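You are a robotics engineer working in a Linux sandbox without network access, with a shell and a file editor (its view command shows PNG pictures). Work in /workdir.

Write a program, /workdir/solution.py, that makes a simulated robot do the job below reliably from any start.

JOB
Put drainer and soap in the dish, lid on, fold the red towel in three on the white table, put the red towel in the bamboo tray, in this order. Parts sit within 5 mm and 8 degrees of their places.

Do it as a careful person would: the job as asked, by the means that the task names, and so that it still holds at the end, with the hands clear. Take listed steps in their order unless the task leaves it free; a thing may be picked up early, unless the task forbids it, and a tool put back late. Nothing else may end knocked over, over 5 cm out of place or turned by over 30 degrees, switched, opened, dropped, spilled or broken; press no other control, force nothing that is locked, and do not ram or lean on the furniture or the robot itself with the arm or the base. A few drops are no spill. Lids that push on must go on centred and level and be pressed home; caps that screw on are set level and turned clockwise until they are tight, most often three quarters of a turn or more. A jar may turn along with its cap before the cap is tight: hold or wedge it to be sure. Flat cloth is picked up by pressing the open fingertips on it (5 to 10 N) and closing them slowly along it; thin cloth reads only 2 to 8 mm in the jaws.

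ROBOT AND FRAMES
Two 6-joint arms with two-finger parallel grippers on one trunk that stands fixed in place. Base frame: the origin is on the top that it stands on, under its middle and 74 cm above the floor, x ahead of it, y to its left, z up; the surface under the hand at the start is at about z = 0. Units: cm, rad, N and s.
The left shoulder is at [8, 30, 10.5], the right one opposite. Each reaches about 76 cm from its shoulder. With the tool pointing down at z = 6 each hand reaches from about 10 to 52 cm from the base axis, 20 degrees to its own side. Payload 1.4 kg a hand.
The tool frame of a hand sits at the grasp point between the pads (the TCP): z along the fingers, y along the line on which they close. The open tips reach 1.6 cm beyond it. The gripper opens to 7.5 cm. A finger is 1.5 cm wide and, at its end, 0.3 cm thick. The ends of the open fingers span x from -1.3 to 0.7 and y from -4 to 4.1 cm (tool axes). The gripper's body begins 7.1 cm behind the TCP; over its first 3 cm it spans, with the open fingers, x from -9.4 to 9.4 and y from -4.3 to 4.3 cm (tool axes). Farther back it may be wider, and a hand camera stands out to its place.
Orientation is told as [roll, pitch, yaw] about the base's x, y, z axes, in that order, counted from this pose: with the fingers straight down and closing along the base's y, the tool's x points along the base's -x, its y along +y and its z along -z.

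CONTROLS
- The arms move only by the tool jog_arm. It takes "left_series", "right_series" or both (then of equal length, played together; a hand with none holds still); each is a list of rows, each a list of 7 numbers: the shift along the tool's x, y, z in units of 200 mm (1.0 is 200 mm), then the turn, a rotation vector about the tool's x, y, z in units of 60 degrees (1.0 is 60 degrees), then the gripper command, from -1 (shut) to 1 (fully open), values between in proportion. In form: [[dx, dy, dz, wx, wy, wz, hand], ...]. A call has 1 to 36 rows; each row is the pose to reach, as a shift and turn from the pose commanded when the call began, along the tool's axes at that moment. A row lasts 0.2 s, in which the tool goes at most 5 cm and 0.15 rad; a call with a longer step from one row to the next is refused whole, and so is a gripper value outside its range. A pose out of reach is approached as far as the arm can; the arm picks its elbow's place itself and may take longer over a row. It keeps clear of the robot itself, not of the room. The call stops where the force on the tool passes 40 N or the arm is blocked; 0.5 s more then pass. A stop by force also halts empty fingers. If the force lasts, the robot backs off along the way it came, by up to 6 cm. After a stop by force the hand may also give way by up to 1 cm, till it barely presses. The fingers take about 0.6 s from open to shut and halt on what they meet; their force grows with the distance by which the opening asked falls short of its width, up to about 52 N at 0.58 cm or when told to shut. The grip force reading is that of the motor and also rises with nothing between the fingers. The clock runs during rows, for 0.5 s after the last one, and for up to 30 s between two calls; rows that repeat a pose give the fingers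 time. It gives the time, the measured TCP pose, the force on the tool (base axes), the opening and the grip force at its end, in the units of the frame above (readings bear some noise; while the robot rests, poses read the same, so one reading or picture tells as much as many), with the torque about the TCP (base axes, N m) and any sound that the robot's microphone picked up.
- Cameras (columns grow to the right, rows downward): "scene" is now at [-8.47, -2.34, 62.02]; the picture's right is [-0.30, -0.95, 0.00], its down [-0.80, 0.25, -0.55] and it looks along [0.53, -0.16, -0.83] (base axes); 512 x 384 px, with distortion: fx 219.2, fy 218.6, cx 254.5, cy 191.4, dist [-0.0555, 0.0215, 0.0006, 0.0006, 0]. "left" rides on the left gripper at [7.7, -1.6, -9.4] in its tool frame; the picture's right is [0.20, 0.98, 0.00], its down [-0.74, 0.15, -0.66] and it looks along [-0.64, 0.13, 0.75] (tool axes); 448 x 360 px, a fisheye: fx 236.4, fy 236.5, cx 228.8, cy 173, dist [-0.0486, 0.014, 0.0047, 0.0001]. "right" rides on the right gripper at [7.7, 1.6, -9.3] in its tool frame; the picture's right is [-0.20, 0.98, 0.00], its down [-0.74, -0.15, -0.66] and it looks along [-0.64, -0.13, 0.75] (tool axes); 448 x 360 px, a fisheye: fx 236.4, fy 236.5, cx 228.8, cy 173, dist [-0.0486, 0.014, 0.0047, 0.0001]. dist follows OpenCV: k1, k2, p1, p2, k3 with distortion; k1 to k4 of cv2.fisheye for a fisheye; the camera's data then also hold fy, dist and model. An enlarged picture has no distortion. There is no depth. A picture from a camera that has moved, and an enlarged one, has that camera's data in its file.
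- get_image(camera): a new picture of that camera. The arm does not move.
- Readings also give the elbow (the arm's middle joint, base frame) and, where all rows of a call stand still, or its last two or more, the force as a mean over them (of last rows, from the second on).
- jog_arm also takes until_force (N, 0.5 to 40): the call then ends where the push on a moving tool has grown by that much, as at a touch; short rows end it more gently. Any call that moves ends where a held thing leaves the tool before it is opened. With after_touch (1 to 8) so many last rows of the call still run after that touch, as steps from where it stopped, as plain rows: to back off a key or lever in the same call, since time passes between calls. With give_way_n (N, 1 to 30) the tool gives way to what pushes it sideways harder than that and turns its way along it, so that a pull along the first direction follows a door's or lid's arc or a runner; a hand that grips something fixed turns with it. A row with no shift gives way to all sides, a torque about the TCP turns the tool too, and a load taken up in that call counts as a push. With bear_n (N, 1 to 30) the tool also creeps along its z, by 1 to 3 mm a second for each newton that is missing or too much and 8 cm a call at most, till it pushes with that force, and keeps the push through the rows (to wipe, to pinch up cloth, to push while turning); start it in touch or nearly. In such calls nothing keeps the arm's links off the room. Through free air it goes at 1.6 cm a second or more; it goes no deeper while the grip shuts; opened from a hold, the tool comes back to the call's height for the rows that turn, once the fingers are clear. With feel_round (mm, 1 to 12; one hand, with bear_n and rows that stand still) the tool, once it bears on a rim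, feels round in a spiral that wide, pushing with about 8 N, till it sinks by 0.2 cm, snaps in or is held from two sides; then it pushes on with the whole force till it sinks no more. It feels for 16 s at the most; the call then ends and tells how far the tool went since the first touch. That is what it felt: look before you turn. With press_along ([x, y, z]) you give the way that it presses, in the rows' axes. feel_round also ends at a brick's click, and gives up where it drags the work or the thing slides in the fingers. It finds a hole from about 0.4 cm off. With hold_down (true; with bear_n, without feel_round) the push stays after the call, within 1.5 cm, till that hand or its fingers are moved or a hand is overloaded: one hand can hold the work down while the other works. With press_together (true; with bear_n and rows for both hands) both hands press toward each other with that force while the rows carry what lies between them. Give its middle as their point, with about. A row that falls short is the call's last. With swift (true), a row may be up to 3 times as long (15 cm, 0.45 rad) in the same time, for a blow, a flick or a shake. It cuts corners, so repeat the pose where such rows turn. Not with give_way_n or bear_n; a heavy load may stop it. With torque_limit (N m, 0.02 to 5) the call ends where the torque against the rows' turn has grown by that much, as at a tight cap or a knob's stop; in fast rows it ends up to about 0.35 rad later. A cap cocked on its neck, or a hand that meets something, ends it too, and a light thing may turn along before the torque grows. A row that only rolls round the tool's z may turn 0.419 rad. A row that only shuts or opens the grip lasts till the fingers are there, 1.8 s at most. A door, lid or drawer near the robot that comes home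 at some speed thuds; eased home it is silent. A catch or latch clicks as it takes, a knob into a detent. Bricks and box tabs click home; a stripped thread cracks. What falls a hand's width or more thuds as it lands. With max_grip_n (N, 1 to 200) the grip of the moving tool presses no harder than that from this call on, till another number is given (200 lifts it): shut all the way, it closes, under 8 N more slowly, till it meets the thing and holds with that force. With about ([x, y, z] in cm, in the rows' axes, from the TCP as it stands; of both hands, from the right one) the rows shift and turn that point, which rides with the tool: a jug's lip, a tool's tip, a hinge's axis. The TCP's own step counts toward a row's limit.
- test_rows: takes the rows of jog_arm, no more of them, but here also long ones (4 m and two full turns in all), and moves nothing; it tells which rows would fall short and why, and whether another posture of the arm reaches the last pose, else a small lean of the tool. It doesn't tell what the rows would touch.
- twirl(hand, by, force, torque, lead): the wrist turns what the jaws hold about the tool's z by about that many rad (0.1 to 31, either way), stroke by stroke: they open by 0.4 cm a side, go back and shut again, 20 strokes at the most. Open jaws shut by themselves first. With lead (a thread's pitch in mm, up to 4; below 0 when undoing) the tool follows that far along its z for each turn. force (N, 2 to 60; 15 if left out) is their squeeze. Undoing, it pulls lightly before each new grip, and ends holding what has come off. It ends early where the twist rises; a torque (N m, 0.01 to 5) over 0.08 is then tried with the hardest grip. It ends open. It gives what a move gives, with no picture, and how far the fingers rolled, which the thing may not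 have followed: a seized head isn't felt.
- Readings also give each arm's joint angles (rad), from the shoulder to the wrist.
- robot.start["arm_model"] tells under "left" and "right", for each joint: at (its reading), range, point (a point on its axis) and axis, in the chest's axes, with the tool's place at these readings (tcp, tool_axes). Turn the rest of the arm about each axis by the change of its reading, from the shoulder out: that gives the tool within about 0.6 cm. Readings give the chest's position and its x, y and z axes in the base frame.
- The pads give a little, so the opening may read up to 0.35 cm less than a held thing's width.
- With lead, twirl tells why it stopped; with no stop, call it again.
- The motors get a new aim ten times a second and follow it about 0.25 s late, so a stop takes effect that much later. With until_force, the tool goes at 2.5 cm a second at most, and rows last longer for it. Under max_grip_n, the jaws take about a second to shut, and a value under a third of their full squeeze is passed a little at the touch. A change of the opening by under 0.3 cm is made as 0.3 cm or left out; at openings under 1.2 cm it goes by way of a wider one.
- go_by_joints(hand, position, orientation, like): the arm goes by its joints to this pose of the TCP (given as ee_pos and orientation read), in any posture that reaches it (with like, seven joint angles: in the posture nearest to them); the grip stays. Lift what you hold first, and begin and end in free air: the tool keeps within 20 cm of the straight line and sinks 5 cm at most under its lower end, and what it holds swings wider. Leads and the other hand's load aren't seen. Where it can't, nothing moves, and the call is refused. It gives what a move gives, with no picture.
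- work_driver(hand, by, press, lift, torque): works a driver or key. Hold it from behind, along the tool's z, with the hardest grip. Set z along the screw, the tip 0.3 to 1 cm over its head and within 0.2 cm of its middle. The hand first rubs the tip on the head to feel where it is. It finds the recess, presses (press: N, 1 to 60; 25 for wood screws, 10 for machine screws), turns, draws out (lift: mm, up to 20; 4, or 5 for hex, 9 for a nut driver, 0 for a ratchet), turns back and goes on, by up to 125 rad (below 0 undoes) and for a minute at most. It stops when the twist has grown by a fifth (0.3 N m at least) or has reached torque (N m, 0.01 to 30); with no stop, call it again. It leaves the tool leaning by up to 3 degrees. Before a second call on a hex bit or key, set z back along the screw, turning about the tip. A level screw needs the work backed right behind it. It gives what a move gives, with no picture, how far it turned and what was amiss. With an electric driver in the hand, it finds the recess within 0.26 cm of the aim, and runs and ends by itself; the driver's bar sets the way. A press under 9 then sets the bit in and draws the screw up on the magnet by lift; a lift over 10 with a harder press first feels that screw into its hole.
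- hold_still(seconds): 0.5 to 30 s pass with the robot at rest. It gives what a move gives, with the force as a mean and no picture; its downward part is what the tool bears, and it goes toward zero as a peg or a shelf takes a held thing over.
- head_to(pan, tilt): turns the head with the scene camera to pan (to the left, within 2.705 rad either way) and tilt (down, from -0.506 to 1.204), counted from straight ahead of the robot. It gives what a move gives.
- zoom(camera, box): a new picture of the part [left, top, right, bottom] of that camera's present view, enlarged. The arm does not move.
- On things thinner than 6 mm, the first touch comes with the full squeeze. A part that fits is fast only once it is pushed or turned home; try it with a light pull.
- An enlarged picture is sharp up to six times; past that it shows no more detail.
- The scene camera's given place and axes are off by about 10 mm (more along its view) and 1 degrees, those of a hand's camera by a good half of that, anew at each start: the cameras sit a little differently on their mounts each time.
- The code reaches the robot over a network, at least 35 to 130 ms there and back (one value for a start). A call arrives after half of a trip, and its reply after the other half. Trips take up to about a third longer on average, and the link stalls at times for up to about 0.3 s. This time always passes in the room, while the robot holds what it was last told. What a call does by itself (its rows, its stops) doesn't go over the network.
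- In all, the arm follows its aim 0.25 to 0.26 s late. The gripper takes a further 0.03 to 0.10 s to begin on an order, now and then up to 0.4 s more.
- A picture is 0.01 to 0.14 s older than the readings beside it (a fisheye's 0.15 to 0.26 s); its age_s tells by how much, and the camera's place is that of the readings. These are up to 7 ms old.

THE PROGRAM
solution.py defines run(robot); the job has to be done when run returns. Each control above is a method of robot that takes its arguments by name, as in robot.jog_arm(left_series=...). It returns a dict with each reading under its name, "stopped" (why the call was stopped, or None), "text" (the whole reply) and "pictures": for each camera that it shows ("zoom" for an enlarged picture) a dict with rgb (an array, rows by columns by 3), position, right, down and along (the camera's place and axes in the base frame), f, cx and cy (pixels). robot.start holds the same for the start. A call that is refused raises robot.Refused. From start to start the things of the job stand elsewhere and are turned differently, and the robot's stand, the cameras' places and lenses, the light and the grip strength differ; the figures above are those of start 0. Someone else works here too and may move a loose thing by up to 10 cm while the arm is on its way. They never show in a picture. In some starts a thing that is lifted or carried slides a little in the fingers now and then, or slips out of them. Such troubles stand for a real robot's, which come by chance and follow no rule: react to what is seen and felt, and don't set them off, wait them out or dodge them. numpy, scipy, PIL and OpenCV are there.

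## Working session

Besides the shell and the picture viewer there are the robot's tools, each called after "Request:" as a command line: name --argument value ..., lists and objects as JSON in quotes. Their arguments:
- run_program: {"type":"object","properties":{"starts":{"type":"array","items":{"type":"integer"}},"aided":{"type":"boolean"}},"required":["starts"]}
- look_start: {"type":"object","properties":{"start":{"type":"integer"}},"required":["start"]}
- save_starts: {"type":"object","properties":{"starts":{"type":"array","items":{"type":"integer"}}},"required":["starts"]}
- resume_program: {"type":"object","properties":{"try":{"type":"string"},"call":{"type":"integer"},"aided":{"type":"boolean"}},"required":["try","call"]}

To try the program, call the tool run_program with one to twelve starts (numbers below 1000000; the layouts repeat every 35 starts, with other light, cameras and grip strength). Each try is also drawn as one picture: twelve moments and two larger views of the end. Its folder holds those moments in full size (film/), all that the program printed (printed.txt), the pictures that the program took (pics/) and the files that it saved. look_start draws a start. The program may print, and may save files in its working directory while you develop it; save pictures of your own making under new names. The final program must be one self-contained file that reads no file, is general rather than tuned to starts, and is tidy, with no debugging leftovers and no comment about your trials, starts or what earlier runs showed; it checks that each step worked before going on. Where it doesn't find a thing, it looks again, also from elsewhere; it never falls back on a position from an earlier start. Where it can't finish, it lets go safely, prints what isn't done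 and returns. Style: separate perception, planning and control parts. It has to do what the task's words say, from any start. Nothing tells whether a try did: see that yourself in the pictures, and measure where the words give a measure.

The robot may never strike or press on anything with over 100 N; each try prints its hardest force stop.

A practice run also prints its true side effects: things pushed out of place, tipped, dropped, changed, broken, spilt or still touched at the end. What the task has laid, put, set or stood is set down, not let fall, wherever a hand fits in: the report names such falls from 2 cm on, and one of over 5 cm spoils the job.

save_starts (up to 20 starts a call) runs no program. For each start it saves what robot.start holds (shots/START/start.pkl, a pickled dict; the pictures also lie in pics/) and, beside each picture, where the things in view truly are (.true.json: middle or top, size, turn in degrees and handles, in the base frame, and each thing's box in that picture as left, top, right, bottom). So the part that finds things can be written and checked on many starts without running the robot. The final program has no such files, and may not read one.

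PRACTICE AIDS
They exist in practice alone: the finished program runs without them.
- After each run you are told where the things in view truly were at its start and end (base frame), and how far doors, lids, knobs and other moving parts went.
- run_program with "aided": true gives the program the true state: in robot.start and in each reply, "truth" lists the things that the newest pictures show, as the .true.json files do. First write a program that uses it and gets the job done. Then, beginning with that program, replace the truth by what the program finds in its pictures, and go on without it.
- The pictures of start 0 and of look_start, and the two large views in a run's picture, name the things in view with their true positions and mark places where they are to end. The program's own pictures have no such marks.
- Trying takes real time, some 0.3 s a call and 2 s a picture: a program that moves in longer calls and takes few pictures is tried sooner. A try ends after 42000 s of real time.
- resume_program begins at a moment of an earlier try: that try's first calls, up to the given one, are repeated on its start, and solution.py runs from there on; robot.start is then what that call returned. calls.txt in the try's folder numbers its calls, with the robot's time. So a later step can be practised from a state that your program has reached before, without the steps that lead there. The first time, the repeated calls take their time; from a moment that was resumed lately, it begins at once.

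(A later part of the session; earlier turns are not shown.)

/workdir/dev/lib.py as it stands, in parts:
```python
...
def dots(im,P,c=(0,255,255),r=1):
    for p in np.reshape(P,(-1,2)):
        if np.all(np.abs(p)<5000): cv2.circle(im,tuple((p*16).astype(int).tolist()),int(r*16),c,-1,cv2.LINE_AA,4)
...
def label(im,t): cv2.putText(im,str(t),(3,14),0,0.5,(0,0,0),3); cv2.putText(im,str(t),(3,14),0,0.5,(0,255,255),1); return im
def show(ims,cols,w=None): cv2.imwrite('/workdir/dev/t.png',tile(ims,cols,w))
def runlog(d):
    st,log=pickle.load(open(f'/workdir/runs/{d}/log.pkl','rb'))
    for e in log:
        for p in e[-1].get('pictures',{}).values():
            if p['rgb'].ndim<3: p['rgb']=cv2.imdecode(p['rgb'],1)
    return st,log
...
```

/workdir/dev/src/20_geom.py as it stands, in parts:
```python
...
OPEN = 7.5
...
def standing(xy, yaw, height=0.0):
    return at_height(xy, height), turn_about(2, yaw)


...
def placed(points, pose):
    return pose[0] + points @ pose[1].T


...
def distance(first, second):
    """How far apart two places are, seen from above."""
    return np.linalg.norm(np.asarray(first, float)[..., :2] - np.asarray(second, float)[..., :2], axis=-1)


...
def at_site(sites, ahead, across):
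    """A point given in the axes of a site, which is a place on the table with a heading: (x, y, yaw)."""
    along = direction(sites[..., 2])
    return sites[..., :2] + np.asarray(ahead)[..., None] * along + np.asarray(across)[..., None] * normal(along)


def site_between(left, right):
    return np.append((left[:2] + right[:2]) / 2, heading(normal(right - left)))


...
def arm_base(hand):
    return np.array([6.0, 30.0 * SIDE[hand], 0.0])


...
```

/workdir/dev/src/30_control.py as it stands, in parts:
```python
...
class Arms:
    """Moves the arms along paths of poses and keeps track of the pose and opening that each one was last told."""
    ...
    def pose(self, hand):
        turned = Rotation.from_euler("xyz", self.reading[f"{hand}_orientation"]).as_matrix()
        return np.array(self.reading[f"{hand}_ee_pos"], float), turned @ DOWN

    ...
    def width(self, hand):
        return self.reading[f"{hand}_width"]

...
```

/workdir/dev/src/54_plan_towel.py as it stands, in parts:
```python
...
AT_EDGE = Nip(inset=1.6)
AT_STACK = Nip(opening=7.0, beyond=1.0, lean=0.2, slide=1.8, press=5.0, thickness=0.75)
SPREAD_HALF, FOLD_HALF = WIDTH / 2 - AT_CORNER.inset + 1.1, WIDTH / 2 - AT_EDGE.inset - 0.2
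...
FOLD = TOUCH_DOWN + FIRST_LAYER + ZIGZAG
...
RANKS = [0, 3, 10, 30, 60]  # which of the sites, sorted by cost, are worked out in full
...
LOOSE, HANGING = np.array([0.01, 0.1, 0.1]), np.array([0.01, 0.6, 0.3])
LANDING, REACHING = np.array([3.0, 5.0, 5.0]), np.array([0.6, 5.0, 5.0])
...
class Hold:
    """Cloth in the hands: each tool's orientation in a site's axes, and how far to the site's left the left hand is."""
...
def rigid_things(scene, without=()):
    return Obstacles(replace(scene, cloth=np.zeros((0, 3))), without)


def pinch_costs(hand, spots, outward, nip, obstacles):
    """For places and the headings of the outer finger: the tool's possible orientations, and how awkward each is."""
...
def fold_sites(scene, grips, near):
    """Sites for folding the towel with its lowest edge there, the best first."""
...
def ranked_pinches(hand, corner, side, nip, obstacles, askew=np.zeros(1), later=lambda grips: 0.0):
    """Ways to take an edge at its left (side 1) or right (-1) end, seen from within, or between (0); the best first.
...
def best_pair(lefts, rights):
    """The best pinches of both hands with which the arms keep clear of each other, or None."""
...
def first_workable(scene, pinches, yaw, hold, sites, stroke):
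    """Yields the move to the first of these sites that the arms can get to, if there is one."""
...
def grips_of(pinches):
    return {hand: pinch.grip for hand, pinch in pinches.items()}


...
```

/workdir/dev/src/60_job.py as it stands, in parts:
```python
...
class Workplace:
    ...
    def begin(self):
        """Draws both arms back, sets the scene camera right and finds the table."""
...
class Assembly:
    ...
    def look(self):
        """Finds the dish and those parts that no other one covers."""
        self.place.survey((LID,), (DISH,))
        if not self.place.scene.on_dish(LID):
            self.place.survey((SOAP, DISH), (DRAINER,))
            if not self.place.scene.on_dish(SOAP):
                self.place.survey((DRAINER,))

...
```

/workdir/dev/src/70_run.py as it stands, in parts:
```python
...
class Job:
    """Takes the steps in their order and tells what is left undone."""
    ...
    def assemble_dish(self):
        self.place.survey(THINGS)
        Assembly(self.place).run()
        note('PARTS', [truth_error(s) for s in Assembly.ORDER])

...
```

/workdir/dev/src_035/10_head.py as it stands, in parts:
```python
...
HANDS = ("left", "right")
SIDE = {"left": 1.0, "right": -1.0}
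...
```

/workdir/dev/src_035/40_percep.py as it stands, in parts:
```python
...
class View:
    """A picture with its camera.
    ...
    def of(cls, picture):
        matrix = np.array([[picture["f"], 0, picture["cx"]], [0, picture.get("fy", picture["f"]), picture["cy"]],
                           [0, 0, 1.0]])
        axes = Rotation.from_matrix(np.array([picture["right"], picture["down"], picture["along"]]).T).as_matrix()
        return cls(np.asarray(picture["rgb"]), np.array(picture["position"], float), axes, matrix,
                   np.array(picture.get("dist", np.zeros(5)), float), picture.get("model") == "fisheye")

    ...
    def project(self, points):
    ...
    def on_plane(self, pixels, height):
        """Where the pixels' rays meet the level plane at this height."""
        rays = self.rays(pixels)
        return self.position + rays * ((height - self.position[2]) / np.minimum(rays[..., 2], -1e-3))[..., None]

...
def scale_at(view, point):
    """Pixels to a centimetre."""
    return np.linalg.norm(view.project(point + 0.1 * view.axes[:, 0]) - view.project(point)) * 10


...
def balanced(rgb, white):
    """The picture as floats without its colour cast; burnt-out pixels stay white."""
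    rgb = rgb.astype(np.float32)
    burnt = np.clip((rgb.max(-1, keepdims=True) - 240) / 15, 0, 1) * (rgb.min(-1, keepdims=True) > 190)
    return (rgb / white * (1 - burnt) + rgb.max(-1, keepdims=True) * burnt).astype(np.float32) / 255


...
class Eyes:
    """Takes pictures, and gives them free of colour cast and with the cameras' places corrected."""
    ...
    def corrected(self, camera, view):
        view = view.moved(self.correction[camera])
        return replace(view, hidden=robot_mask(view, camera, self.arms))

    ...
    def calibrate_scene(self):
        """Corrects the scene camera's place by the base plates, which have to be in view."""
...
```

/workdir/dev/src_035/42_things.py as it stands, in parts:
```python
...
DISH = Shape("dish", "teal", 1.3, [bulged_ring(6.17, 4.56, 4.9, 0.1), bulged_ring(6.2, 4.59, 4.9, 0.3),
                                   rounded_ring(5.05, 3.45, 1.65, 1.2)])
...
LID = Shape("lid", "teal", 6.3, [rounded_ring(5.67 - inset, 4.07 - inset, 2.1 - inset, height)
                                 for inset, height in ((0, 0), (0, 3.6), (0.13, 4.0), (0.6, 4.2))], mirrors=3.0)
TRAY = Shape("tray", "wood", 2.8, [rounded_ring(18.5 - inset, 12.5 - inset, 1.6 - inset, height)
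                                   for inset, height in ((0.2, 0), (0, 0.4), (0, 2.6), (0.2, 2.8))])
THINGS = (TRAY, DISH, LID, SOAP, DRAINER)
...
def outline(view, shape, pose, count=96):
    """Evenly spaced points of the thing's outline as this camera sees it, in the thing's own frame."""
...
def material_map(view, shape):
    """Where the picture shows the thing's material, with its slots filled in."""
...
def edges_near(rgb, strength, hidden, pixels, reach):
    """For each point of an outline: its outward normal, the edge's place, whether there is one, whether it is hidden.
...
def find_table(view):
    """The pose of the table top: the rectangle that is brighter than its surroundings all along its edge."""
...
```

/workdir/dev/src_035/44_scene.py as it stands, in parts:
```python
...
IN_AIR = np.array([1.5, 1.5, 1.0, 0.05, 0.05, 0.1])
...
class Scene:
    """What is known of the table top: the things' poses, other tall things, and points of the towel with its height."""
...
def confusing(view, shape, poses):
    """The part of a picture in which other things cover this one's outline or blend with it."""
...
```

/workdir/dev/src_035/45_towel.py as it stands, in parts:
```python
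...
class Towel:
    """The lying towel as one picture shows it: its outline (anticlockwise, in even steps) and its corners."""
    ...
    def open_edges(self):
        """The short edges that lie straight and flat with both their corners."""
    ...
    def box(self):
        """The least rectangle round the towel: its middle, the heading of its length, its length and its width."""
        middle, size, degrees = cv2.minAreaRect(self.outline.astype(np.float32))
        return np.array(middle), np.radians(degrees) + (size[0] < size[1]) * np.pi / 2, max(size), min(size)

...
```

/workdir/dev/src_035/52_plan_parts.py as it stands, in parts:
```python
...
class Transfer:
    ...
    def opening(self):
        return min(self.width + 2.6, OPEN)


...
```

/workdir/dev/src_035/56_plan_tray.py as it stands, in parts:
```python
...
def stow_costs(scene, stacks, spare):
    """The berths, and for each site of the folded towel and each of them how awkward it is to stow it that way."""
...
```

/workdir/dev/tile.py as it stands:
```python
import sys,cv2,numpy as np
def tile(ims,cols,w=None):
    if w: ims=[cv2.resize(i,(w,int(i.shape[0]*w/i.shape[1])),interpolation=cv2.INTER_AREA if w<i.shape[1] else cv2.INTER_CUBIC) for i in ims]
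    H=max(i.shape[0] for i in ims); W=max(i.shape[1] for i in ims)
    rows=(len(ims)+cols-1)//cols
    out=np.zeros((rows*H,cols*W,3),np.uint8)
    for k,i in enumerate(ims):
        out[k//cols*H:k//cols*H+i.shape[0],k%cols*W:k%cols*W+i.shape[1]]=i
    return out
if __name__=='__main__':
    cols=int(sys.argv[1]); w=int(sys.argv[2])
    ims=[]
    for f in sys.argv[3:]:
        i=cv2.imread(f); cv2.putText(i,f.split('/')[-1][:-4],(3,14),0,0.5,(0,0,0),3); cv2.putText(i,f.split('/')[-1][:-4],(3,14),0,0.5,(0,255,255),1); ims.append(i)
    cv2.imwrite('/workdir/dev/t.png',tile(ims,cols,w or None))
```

View /workdir/dev/t2.png

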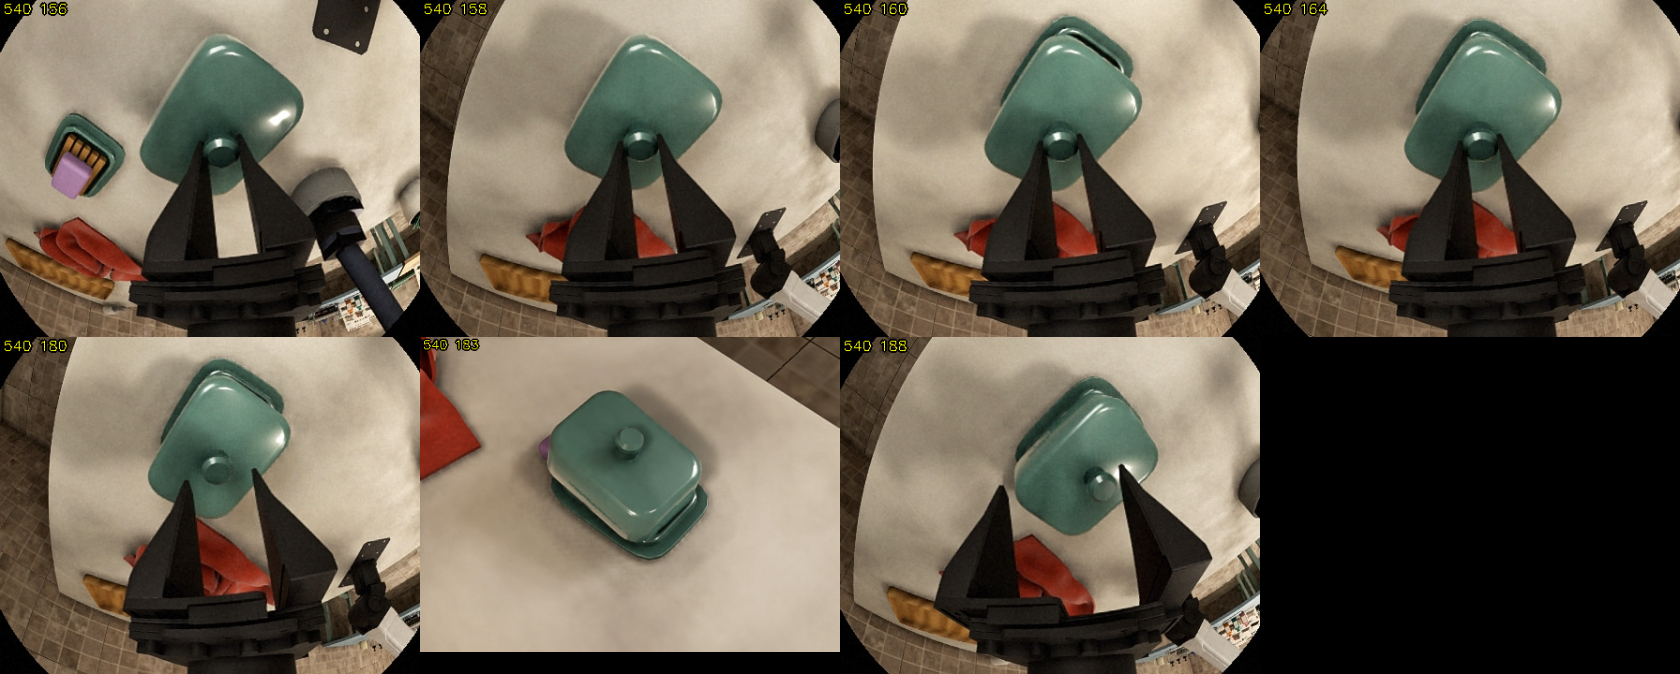

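View /workdir/dev/t.png

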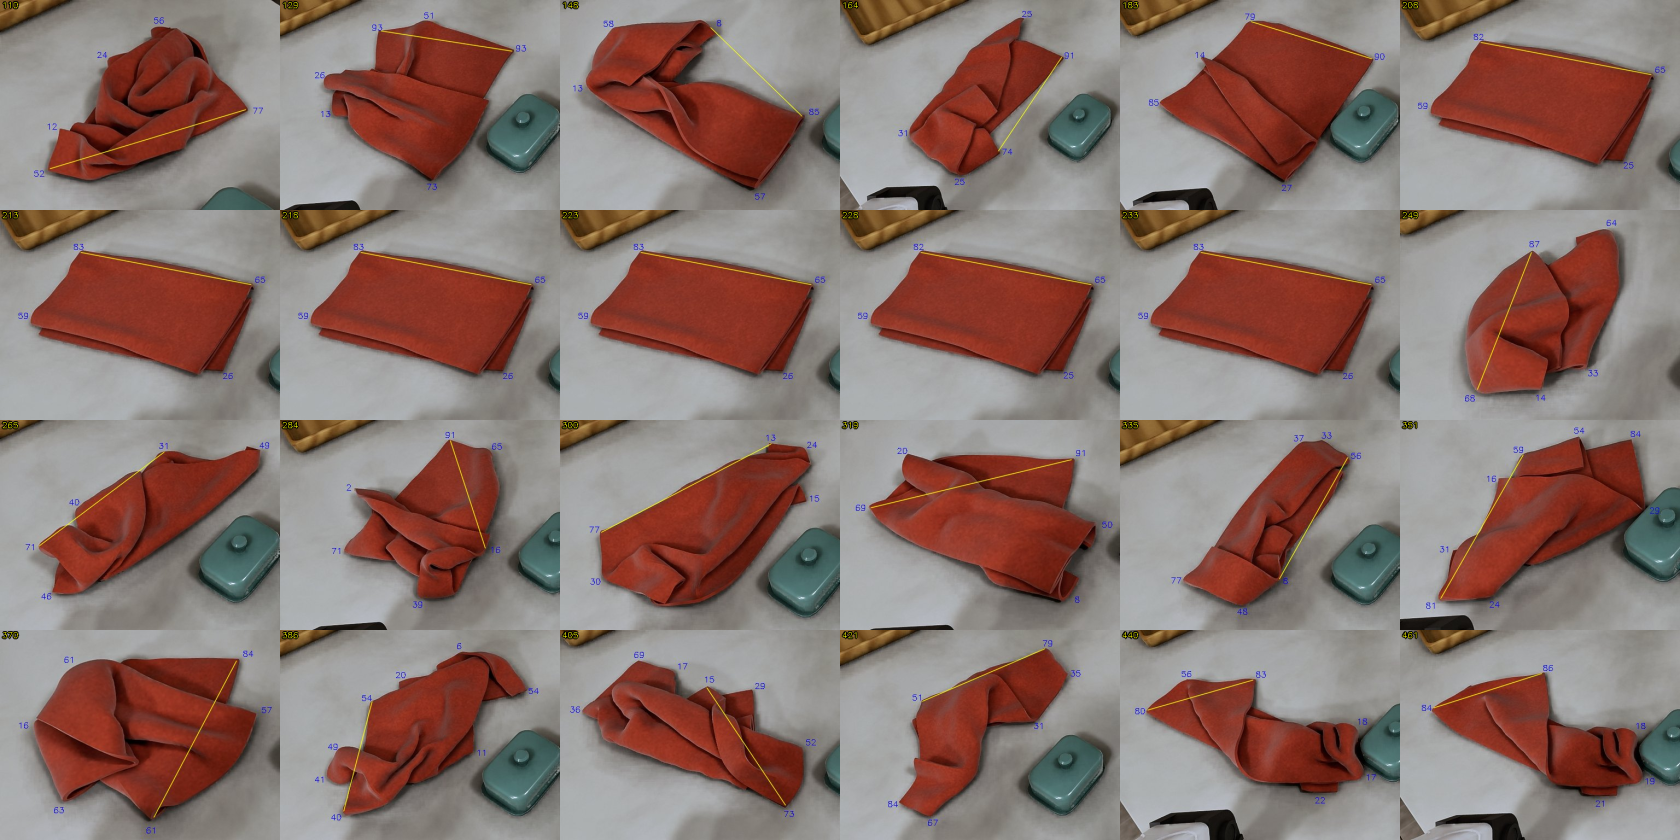

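```bash
cd /workdir/dev
grep -E 'site|lower edge| table ' ../runs/036_start551/out.txt | head -16 | cut -c1-120; grep -l "" /dev/null; for d in ../runs/03[0-3]_start*; do n=${d##*start}; n=${n%%_*}; if [ $((n%35)) = 26 ]; then echo $d; grep -E 'site|lower edge|stow| towel ' $d/out.txt | cut -c1-120 | head -12; fi; done
cat > hlib.py <<'E'
exec(open('/workdir/dev/lib.py').read())
class Log:
    """offline access to a light run: views with the run's corrections, scenes from its notes"""
    def __init__(s,d):
        s.st,s.log=runlog(d); s.out=open(f'/workdir/runs/{d}/out.txt').read().split('\n'); s.k=0
        class R:
            start=s.st
            class Refused(Exception): pass
            def __getattr__(r,name):
                def g(**kw): s.k+=1; return s.log[s.k-1][3]
                return g
        s.arms=Arms(R()); s.eyes=Eyes(s.arms); s.at(2); s.eyes.calibrate_scene(); s.table=find_table(s.eyes.look('scene'))
    def at(s,n):
        s.k=n; s.arms.reading=next(e[3] for e in s.log[n-1::-1] if 'left_ee_pos' in e[3])
        for h in HANDS: s.arms.opening[h]=OPEN if s.arms.width(h)>7.3 else 0
    def view(s,n):
        s.at(n-1); _,name,kw,r=s.log[n-1]; c=kw['camera']
        if name=='get_image': return s.eyes.look(c)
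        v=View.of(r['pictures']['zoom']); v.rgb=balanced(v.rgb,s.eyes.white[c]); return s.eyes.corrected(c,v)
    def towel(s,n):
        v=s.view(n); return Towel(v,v.on_plane(np.array(v.rgb.shape[1::-1])/2,0))
E
cat > t57.py <<'E'
exec(open('/workdir/dev/hlib.py').read())
L=Log('036_start551'); sc=Scene(L.table); sc.poses={TRAY:standing((70.5,52),np.radians(40)),LID:standing((27.1,7.1),np.radians(-35)),DISH:standing((27.1,7.1),np.radians(-35))}
t=L.towel(129); ob=rigid_things(sc)
for right,left in t.open_edges():
    edge=site_between(left.tip,right.tip); print(left.tip,right.tip,edge)
    corners = replace(left, inward=edge[2] - 0.75 * np.pi), replace(right, inward=edge[2] + 0.75 * np.pi)
    o=[ranked_pinches(h,c,SIDE[h],AT_EDGE,ob) for h,c in zip(HANDS,corners)]; print([len(x) for x in o],[x[0].cost for x in o if x])
    p=best_pair(*o)
    if p:
        hold=Hold(grips_of(p),FOLD_HALF,HANGING,LANDING); S=fold_sites(sc,hold.grips,at_site(edge,-22,0)); print(S[RANKS])
        print([bool(list(first_workable(sc,p,edge[2],hold,[s],FOLD))) for s in S[RANKS]])
t=L.towel(208); m,a,_,w=t.box(); stack=np.array([*m,a+np.pi/2,w-.5]); print(stack)
S,C=stow_costs(sc,stack[None,:3],0.0); print(np.sort(C[0])[:5],S[np.argsort(C[0])[:3]])
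for h in HANDS:
  for half in (-11.5,-13):
    spot=at_site(stack,stack[3]/2-AT_STACK.depth,SIDE[h]*half); print(h,spot,distance(spot,arm_base(h)),pinch_costs(h,spot,stack[2],AT_STACK,rigid_things(sc,(TRAY,)))[1].min(),pinch_costs(h,spot,stack[2],AT_STACK,rigid_things(sc,(TRAY,LID,DISH)))[1].min())
E
python3 t57.py
```

```text
6 4s/14 table [41.47,24.73,0.0] 47.00 [-0.15,-0.14,1.24,0.01,0.02,-0.0]
110 95s/229 spread site [50.0,18.0,-0.52] 2.84
110 95s/229 spread site [50.0,18.0,-0.52] 2.84
129 148s/449 spread site [50.0,18.0,-0.52] 2.61
129 148s/450 spread site [50.0,18.0,-0.52] 2.61
148 194s/646 spread site [50.0,18.0,-0.52] 2.65
148 194s/647 spread site [50.0,18.0,-0.52] 2.65
148 194s/647 spread site [50.0,18.0,-0.52] 2.65
148 194s/648 spread site [50.0,18.0,-0.52] 2.65
164 234s/818 spread site [50.0,18.0,-0.52] 2.62
164 234s/818 spread site [50.0,18.0,-0.52] 2.62
183 278s/1015 spread site [50.0,18.0,-0.52] 2.65
183 278s/1019 fold site [26.0,30.0,-0.17] 4.59
195 314s/1170 lower edge [26.0,30.0,-0.17] [28.9,34.75,-0.32] 29.77 0.95 0.95
198 318s/1194 lower edge [28.9,34.75,-0.32] [29.15,34.9,-0.22] 29.66 0.95 0.96
233 337s/1301 fold site [24.0,32.0,0.0] 4.48
../runs/030_start61
101 83s/183 towel [[49.63,20.93],2.26,26.59,20.85] 362.22 0 False
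101 83s/186 spread site [48.0,2.0,0.0] 1.86
130 130s/338 towel [[33.27,4.22],1.79,29.46,28.39] 696.66 1 False
130 130s/346 fold site [28.0,-6.0,-0.87] 4.93
146 163s/451 failed the towel has slipped or caught
146 163s/452 spread site [48.0,2.0,0.0] 1.86
159 188s/541 towel [[35.26,2.86],3.14,31.52,30.17] 885.25 2 False
159 188s/547 fold site [34.0,0.0,-0.17] 5.25
166 203s/573 towel [[35.27,2.86],3.14,31.52,30.17] 885.25 2 False
166 203s/577 fold site [34.0,0.0,-0.17] 5.25
184 237s/690 lower edge [34.0,0.0,-0.17] [39.3,1.45,-0.33] 29.20 0.80 0.94
188 241s/710 lower edge [39.3,1.45,-0.33] [39.7,1.7,-0.34] 29.97 0.94 0.96
[45.93 10.7 ] [19.01 21.48] [32.47 16.09 -1.95]
[8, 0] [np.float64(5.551115123125785e-17)]
[37.63 34.47  2.88 17.69]
[inf inf inf inf inf] [[52.5  28.    2.27]
 [49.5  31.    2.27]
 [46.5  34.    2.27]]
left [34.43 47.21] 33.23713575171771 5.551115123125785e-17 5.551115123125785e-17
left [34.82 48.66] 34.33195387677481 5.551115123125785e-17 5.551115123125785e-17
right [28.55 24.98] 59.42428754588994 inf 1.0199999999999996
right [28.17 23.53] 57.937445248790745 1.7993390353457321 1.0199999999999996
```

```bash
cd /workdir/dev && cat > rlib.py <<'E'
"""open-loop replay of a light run up to a call, recording fit_by_hand / find_thing inputs"""
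exec(open('/workdir/dev/lib.py').read())
def keep_towel(*a): pass
keep_hands=keep_scene=keep_towel
class End(Exception): pass
class Replay:
    class Refused(Exception): pass
    def __init__(s,d,upto): s.start,s.log=runlog(d); s.k=0; s.upto=upto
    def __getattr__(s,name):
        def g(**kw):
            if s.k>=min(s.upto,len(s.log)) or s.log[s.k][1]!=name: raise End()
            s.k+=1; return s.log[s.k-1][3]
        return g
def small(v): return dict(vars(v),rgb=v.rgb.astype(np.float16))
def big(d): return View(**{**d,'rgb':d['rgb'].astype(np.float32)})
SH={s.name:s for s in THINGS}
def record(d,upto=10000):
    global fit_by_hand
    R=Replay(d,upto); rec=[]; orig=fit_by_hand
    def f(view,shape,poses,reach,spread=IN_AIR,sure=0.5):
        rec.append(dict(d=d,n=R.k,view=small(view),shape=shape.name,poses={s.name:p for s,p in poses.items()},reach=reach,spread=spread,sure=sure))
        rec[-1]['out']=orig(view,shape,poses,reach,spread,sure); return rec[-1]['out']
    fit_by_hand=f
    try:
        J=Job(R); J.place.begin(); J.assemble_dish()
    except (End,Failed): pass
    fit_by_hand=orig; return rec,R.k
def draw_fit(view,shape,pose,hidden,reach=0.25):
    im=np.ascontiguousarray((np.clip(view.rgb,0,1)**0.6*255).astype(np.uint8)[...,::-1]); hid=view.hidden|hidden; im[hid]=im[hid]*0.7+np.array([60,0,0]); im=cv2.resize(im,None,fx=3,fy=3,interpolation=cv2.INTER_CUBIC)
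    pts=outline(view,shape,pose); px=view.project(placed(pts,pose))
    o,e,f,u=edges_near(view.rgb,material_map(view,shape),hid.astype(np.float32),px,max(reach*scale_at(view,pose[0]),2.5)); u|=pts[:,2]<shape.mirrors
    dots(im,px*3+1,(0,0,255),1.5); dots(im,e[f&~u]*3+1,(0,255,0),2); dots(im,px[~f&~u]*3+1,(0,255,255),2)
    c=np.clip(px.mean(0)*3,270,np.array(im.shape[1::-1])-270).astype(int); return np.ascontiguousarray(im[c[1]-270:c[1]+270,c[0]-270:c[0]+270])
E
cat > t58.py <<'E'
import os; os.environ['SRC']='src_035'
exec(open('/workdir/dev/rlib.py').read())
from multiprocessing import Pool
os.makedirs('/tmp/fits',exist_ok=True)
def job(d):
    rec,k=record(d,200); pickle.dump(rec,open(f'/tmp/fits/{d}.pkl','wb')); return d[:3]+d[-3:],len(rec),k
if __name__=='__main__':
    with Pool(6) as p: print(p.map(job,[os.path.basename(d) for d in sorted(glob.glob('/workdir/runs/03[456]_start*'))]))
E
nproc; time OMP_NUM_THREADS=1 python3 t58.py; du -sh /tmp/fits
cat > t59.py <<'E'
exec(open('/workdir/dev/rlib.py').read())
ims=[]
for a in sys.argv[2:]:
    d,shape,ns=a.split(':')
    for r in pickle.load(open(f'/tmp/fits/{d}.pkl','rb')):
        if r['shape']==shape and str(r['n']) in ns.split(','):
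            v=big(r['view']); poses={SH[k]:p for k,p in r['poses'].items()}; s=SH[shape]
            ims.append(label(draw_fit(v,s,r.get('out',poses[s]),confusing(v,s,poses)),d[-3:]+' %d'%r['n']))
show(ims,int(sys.argv[1]),420)
E
python3 t59.py 4 036_start540:soap:69,75,77,85
```

```text
2
[('034525', 38, 96), ('034526', 43, 112), ('034527', 40, 95), ('034528', 62, 159), ('034529', 36, 105), ('034530', 0, 14), ('034531', 71, 150), ('034532', 36, 91), ('034533', 45, 91), ('034534', 40, 96), ('034535', 0, 16), ('034536', 36, 91), ('035537', 40, 113), ('035538', 48, 103), ('035539', 38, 93), ('035540', 43, 120), ('035541', 17, 36), ('035542', 63, 128), ('035543', 0, 12), ('035544', 40, 97), ('035545', 34, 90), ('035546', 46, 114), ('035547', 34, 91), ('035548', 38, 93), ('036540', 62, 144), ('036549', 44, 178), ('036550', 41, 118), ('036551', 37, 105), ('036552', 40, 96), ('036553', 67, 166), ('036554', 34, 90), ('036555', 0, 12), ('036556', 20, 54), ('036557', 38, 94), ('036558', 0, 14), ('036559', 38, 106)]
1.4G	/tmp/fits
real	2m24.935s
user	4m26.547s
sys	0m13.129s
```

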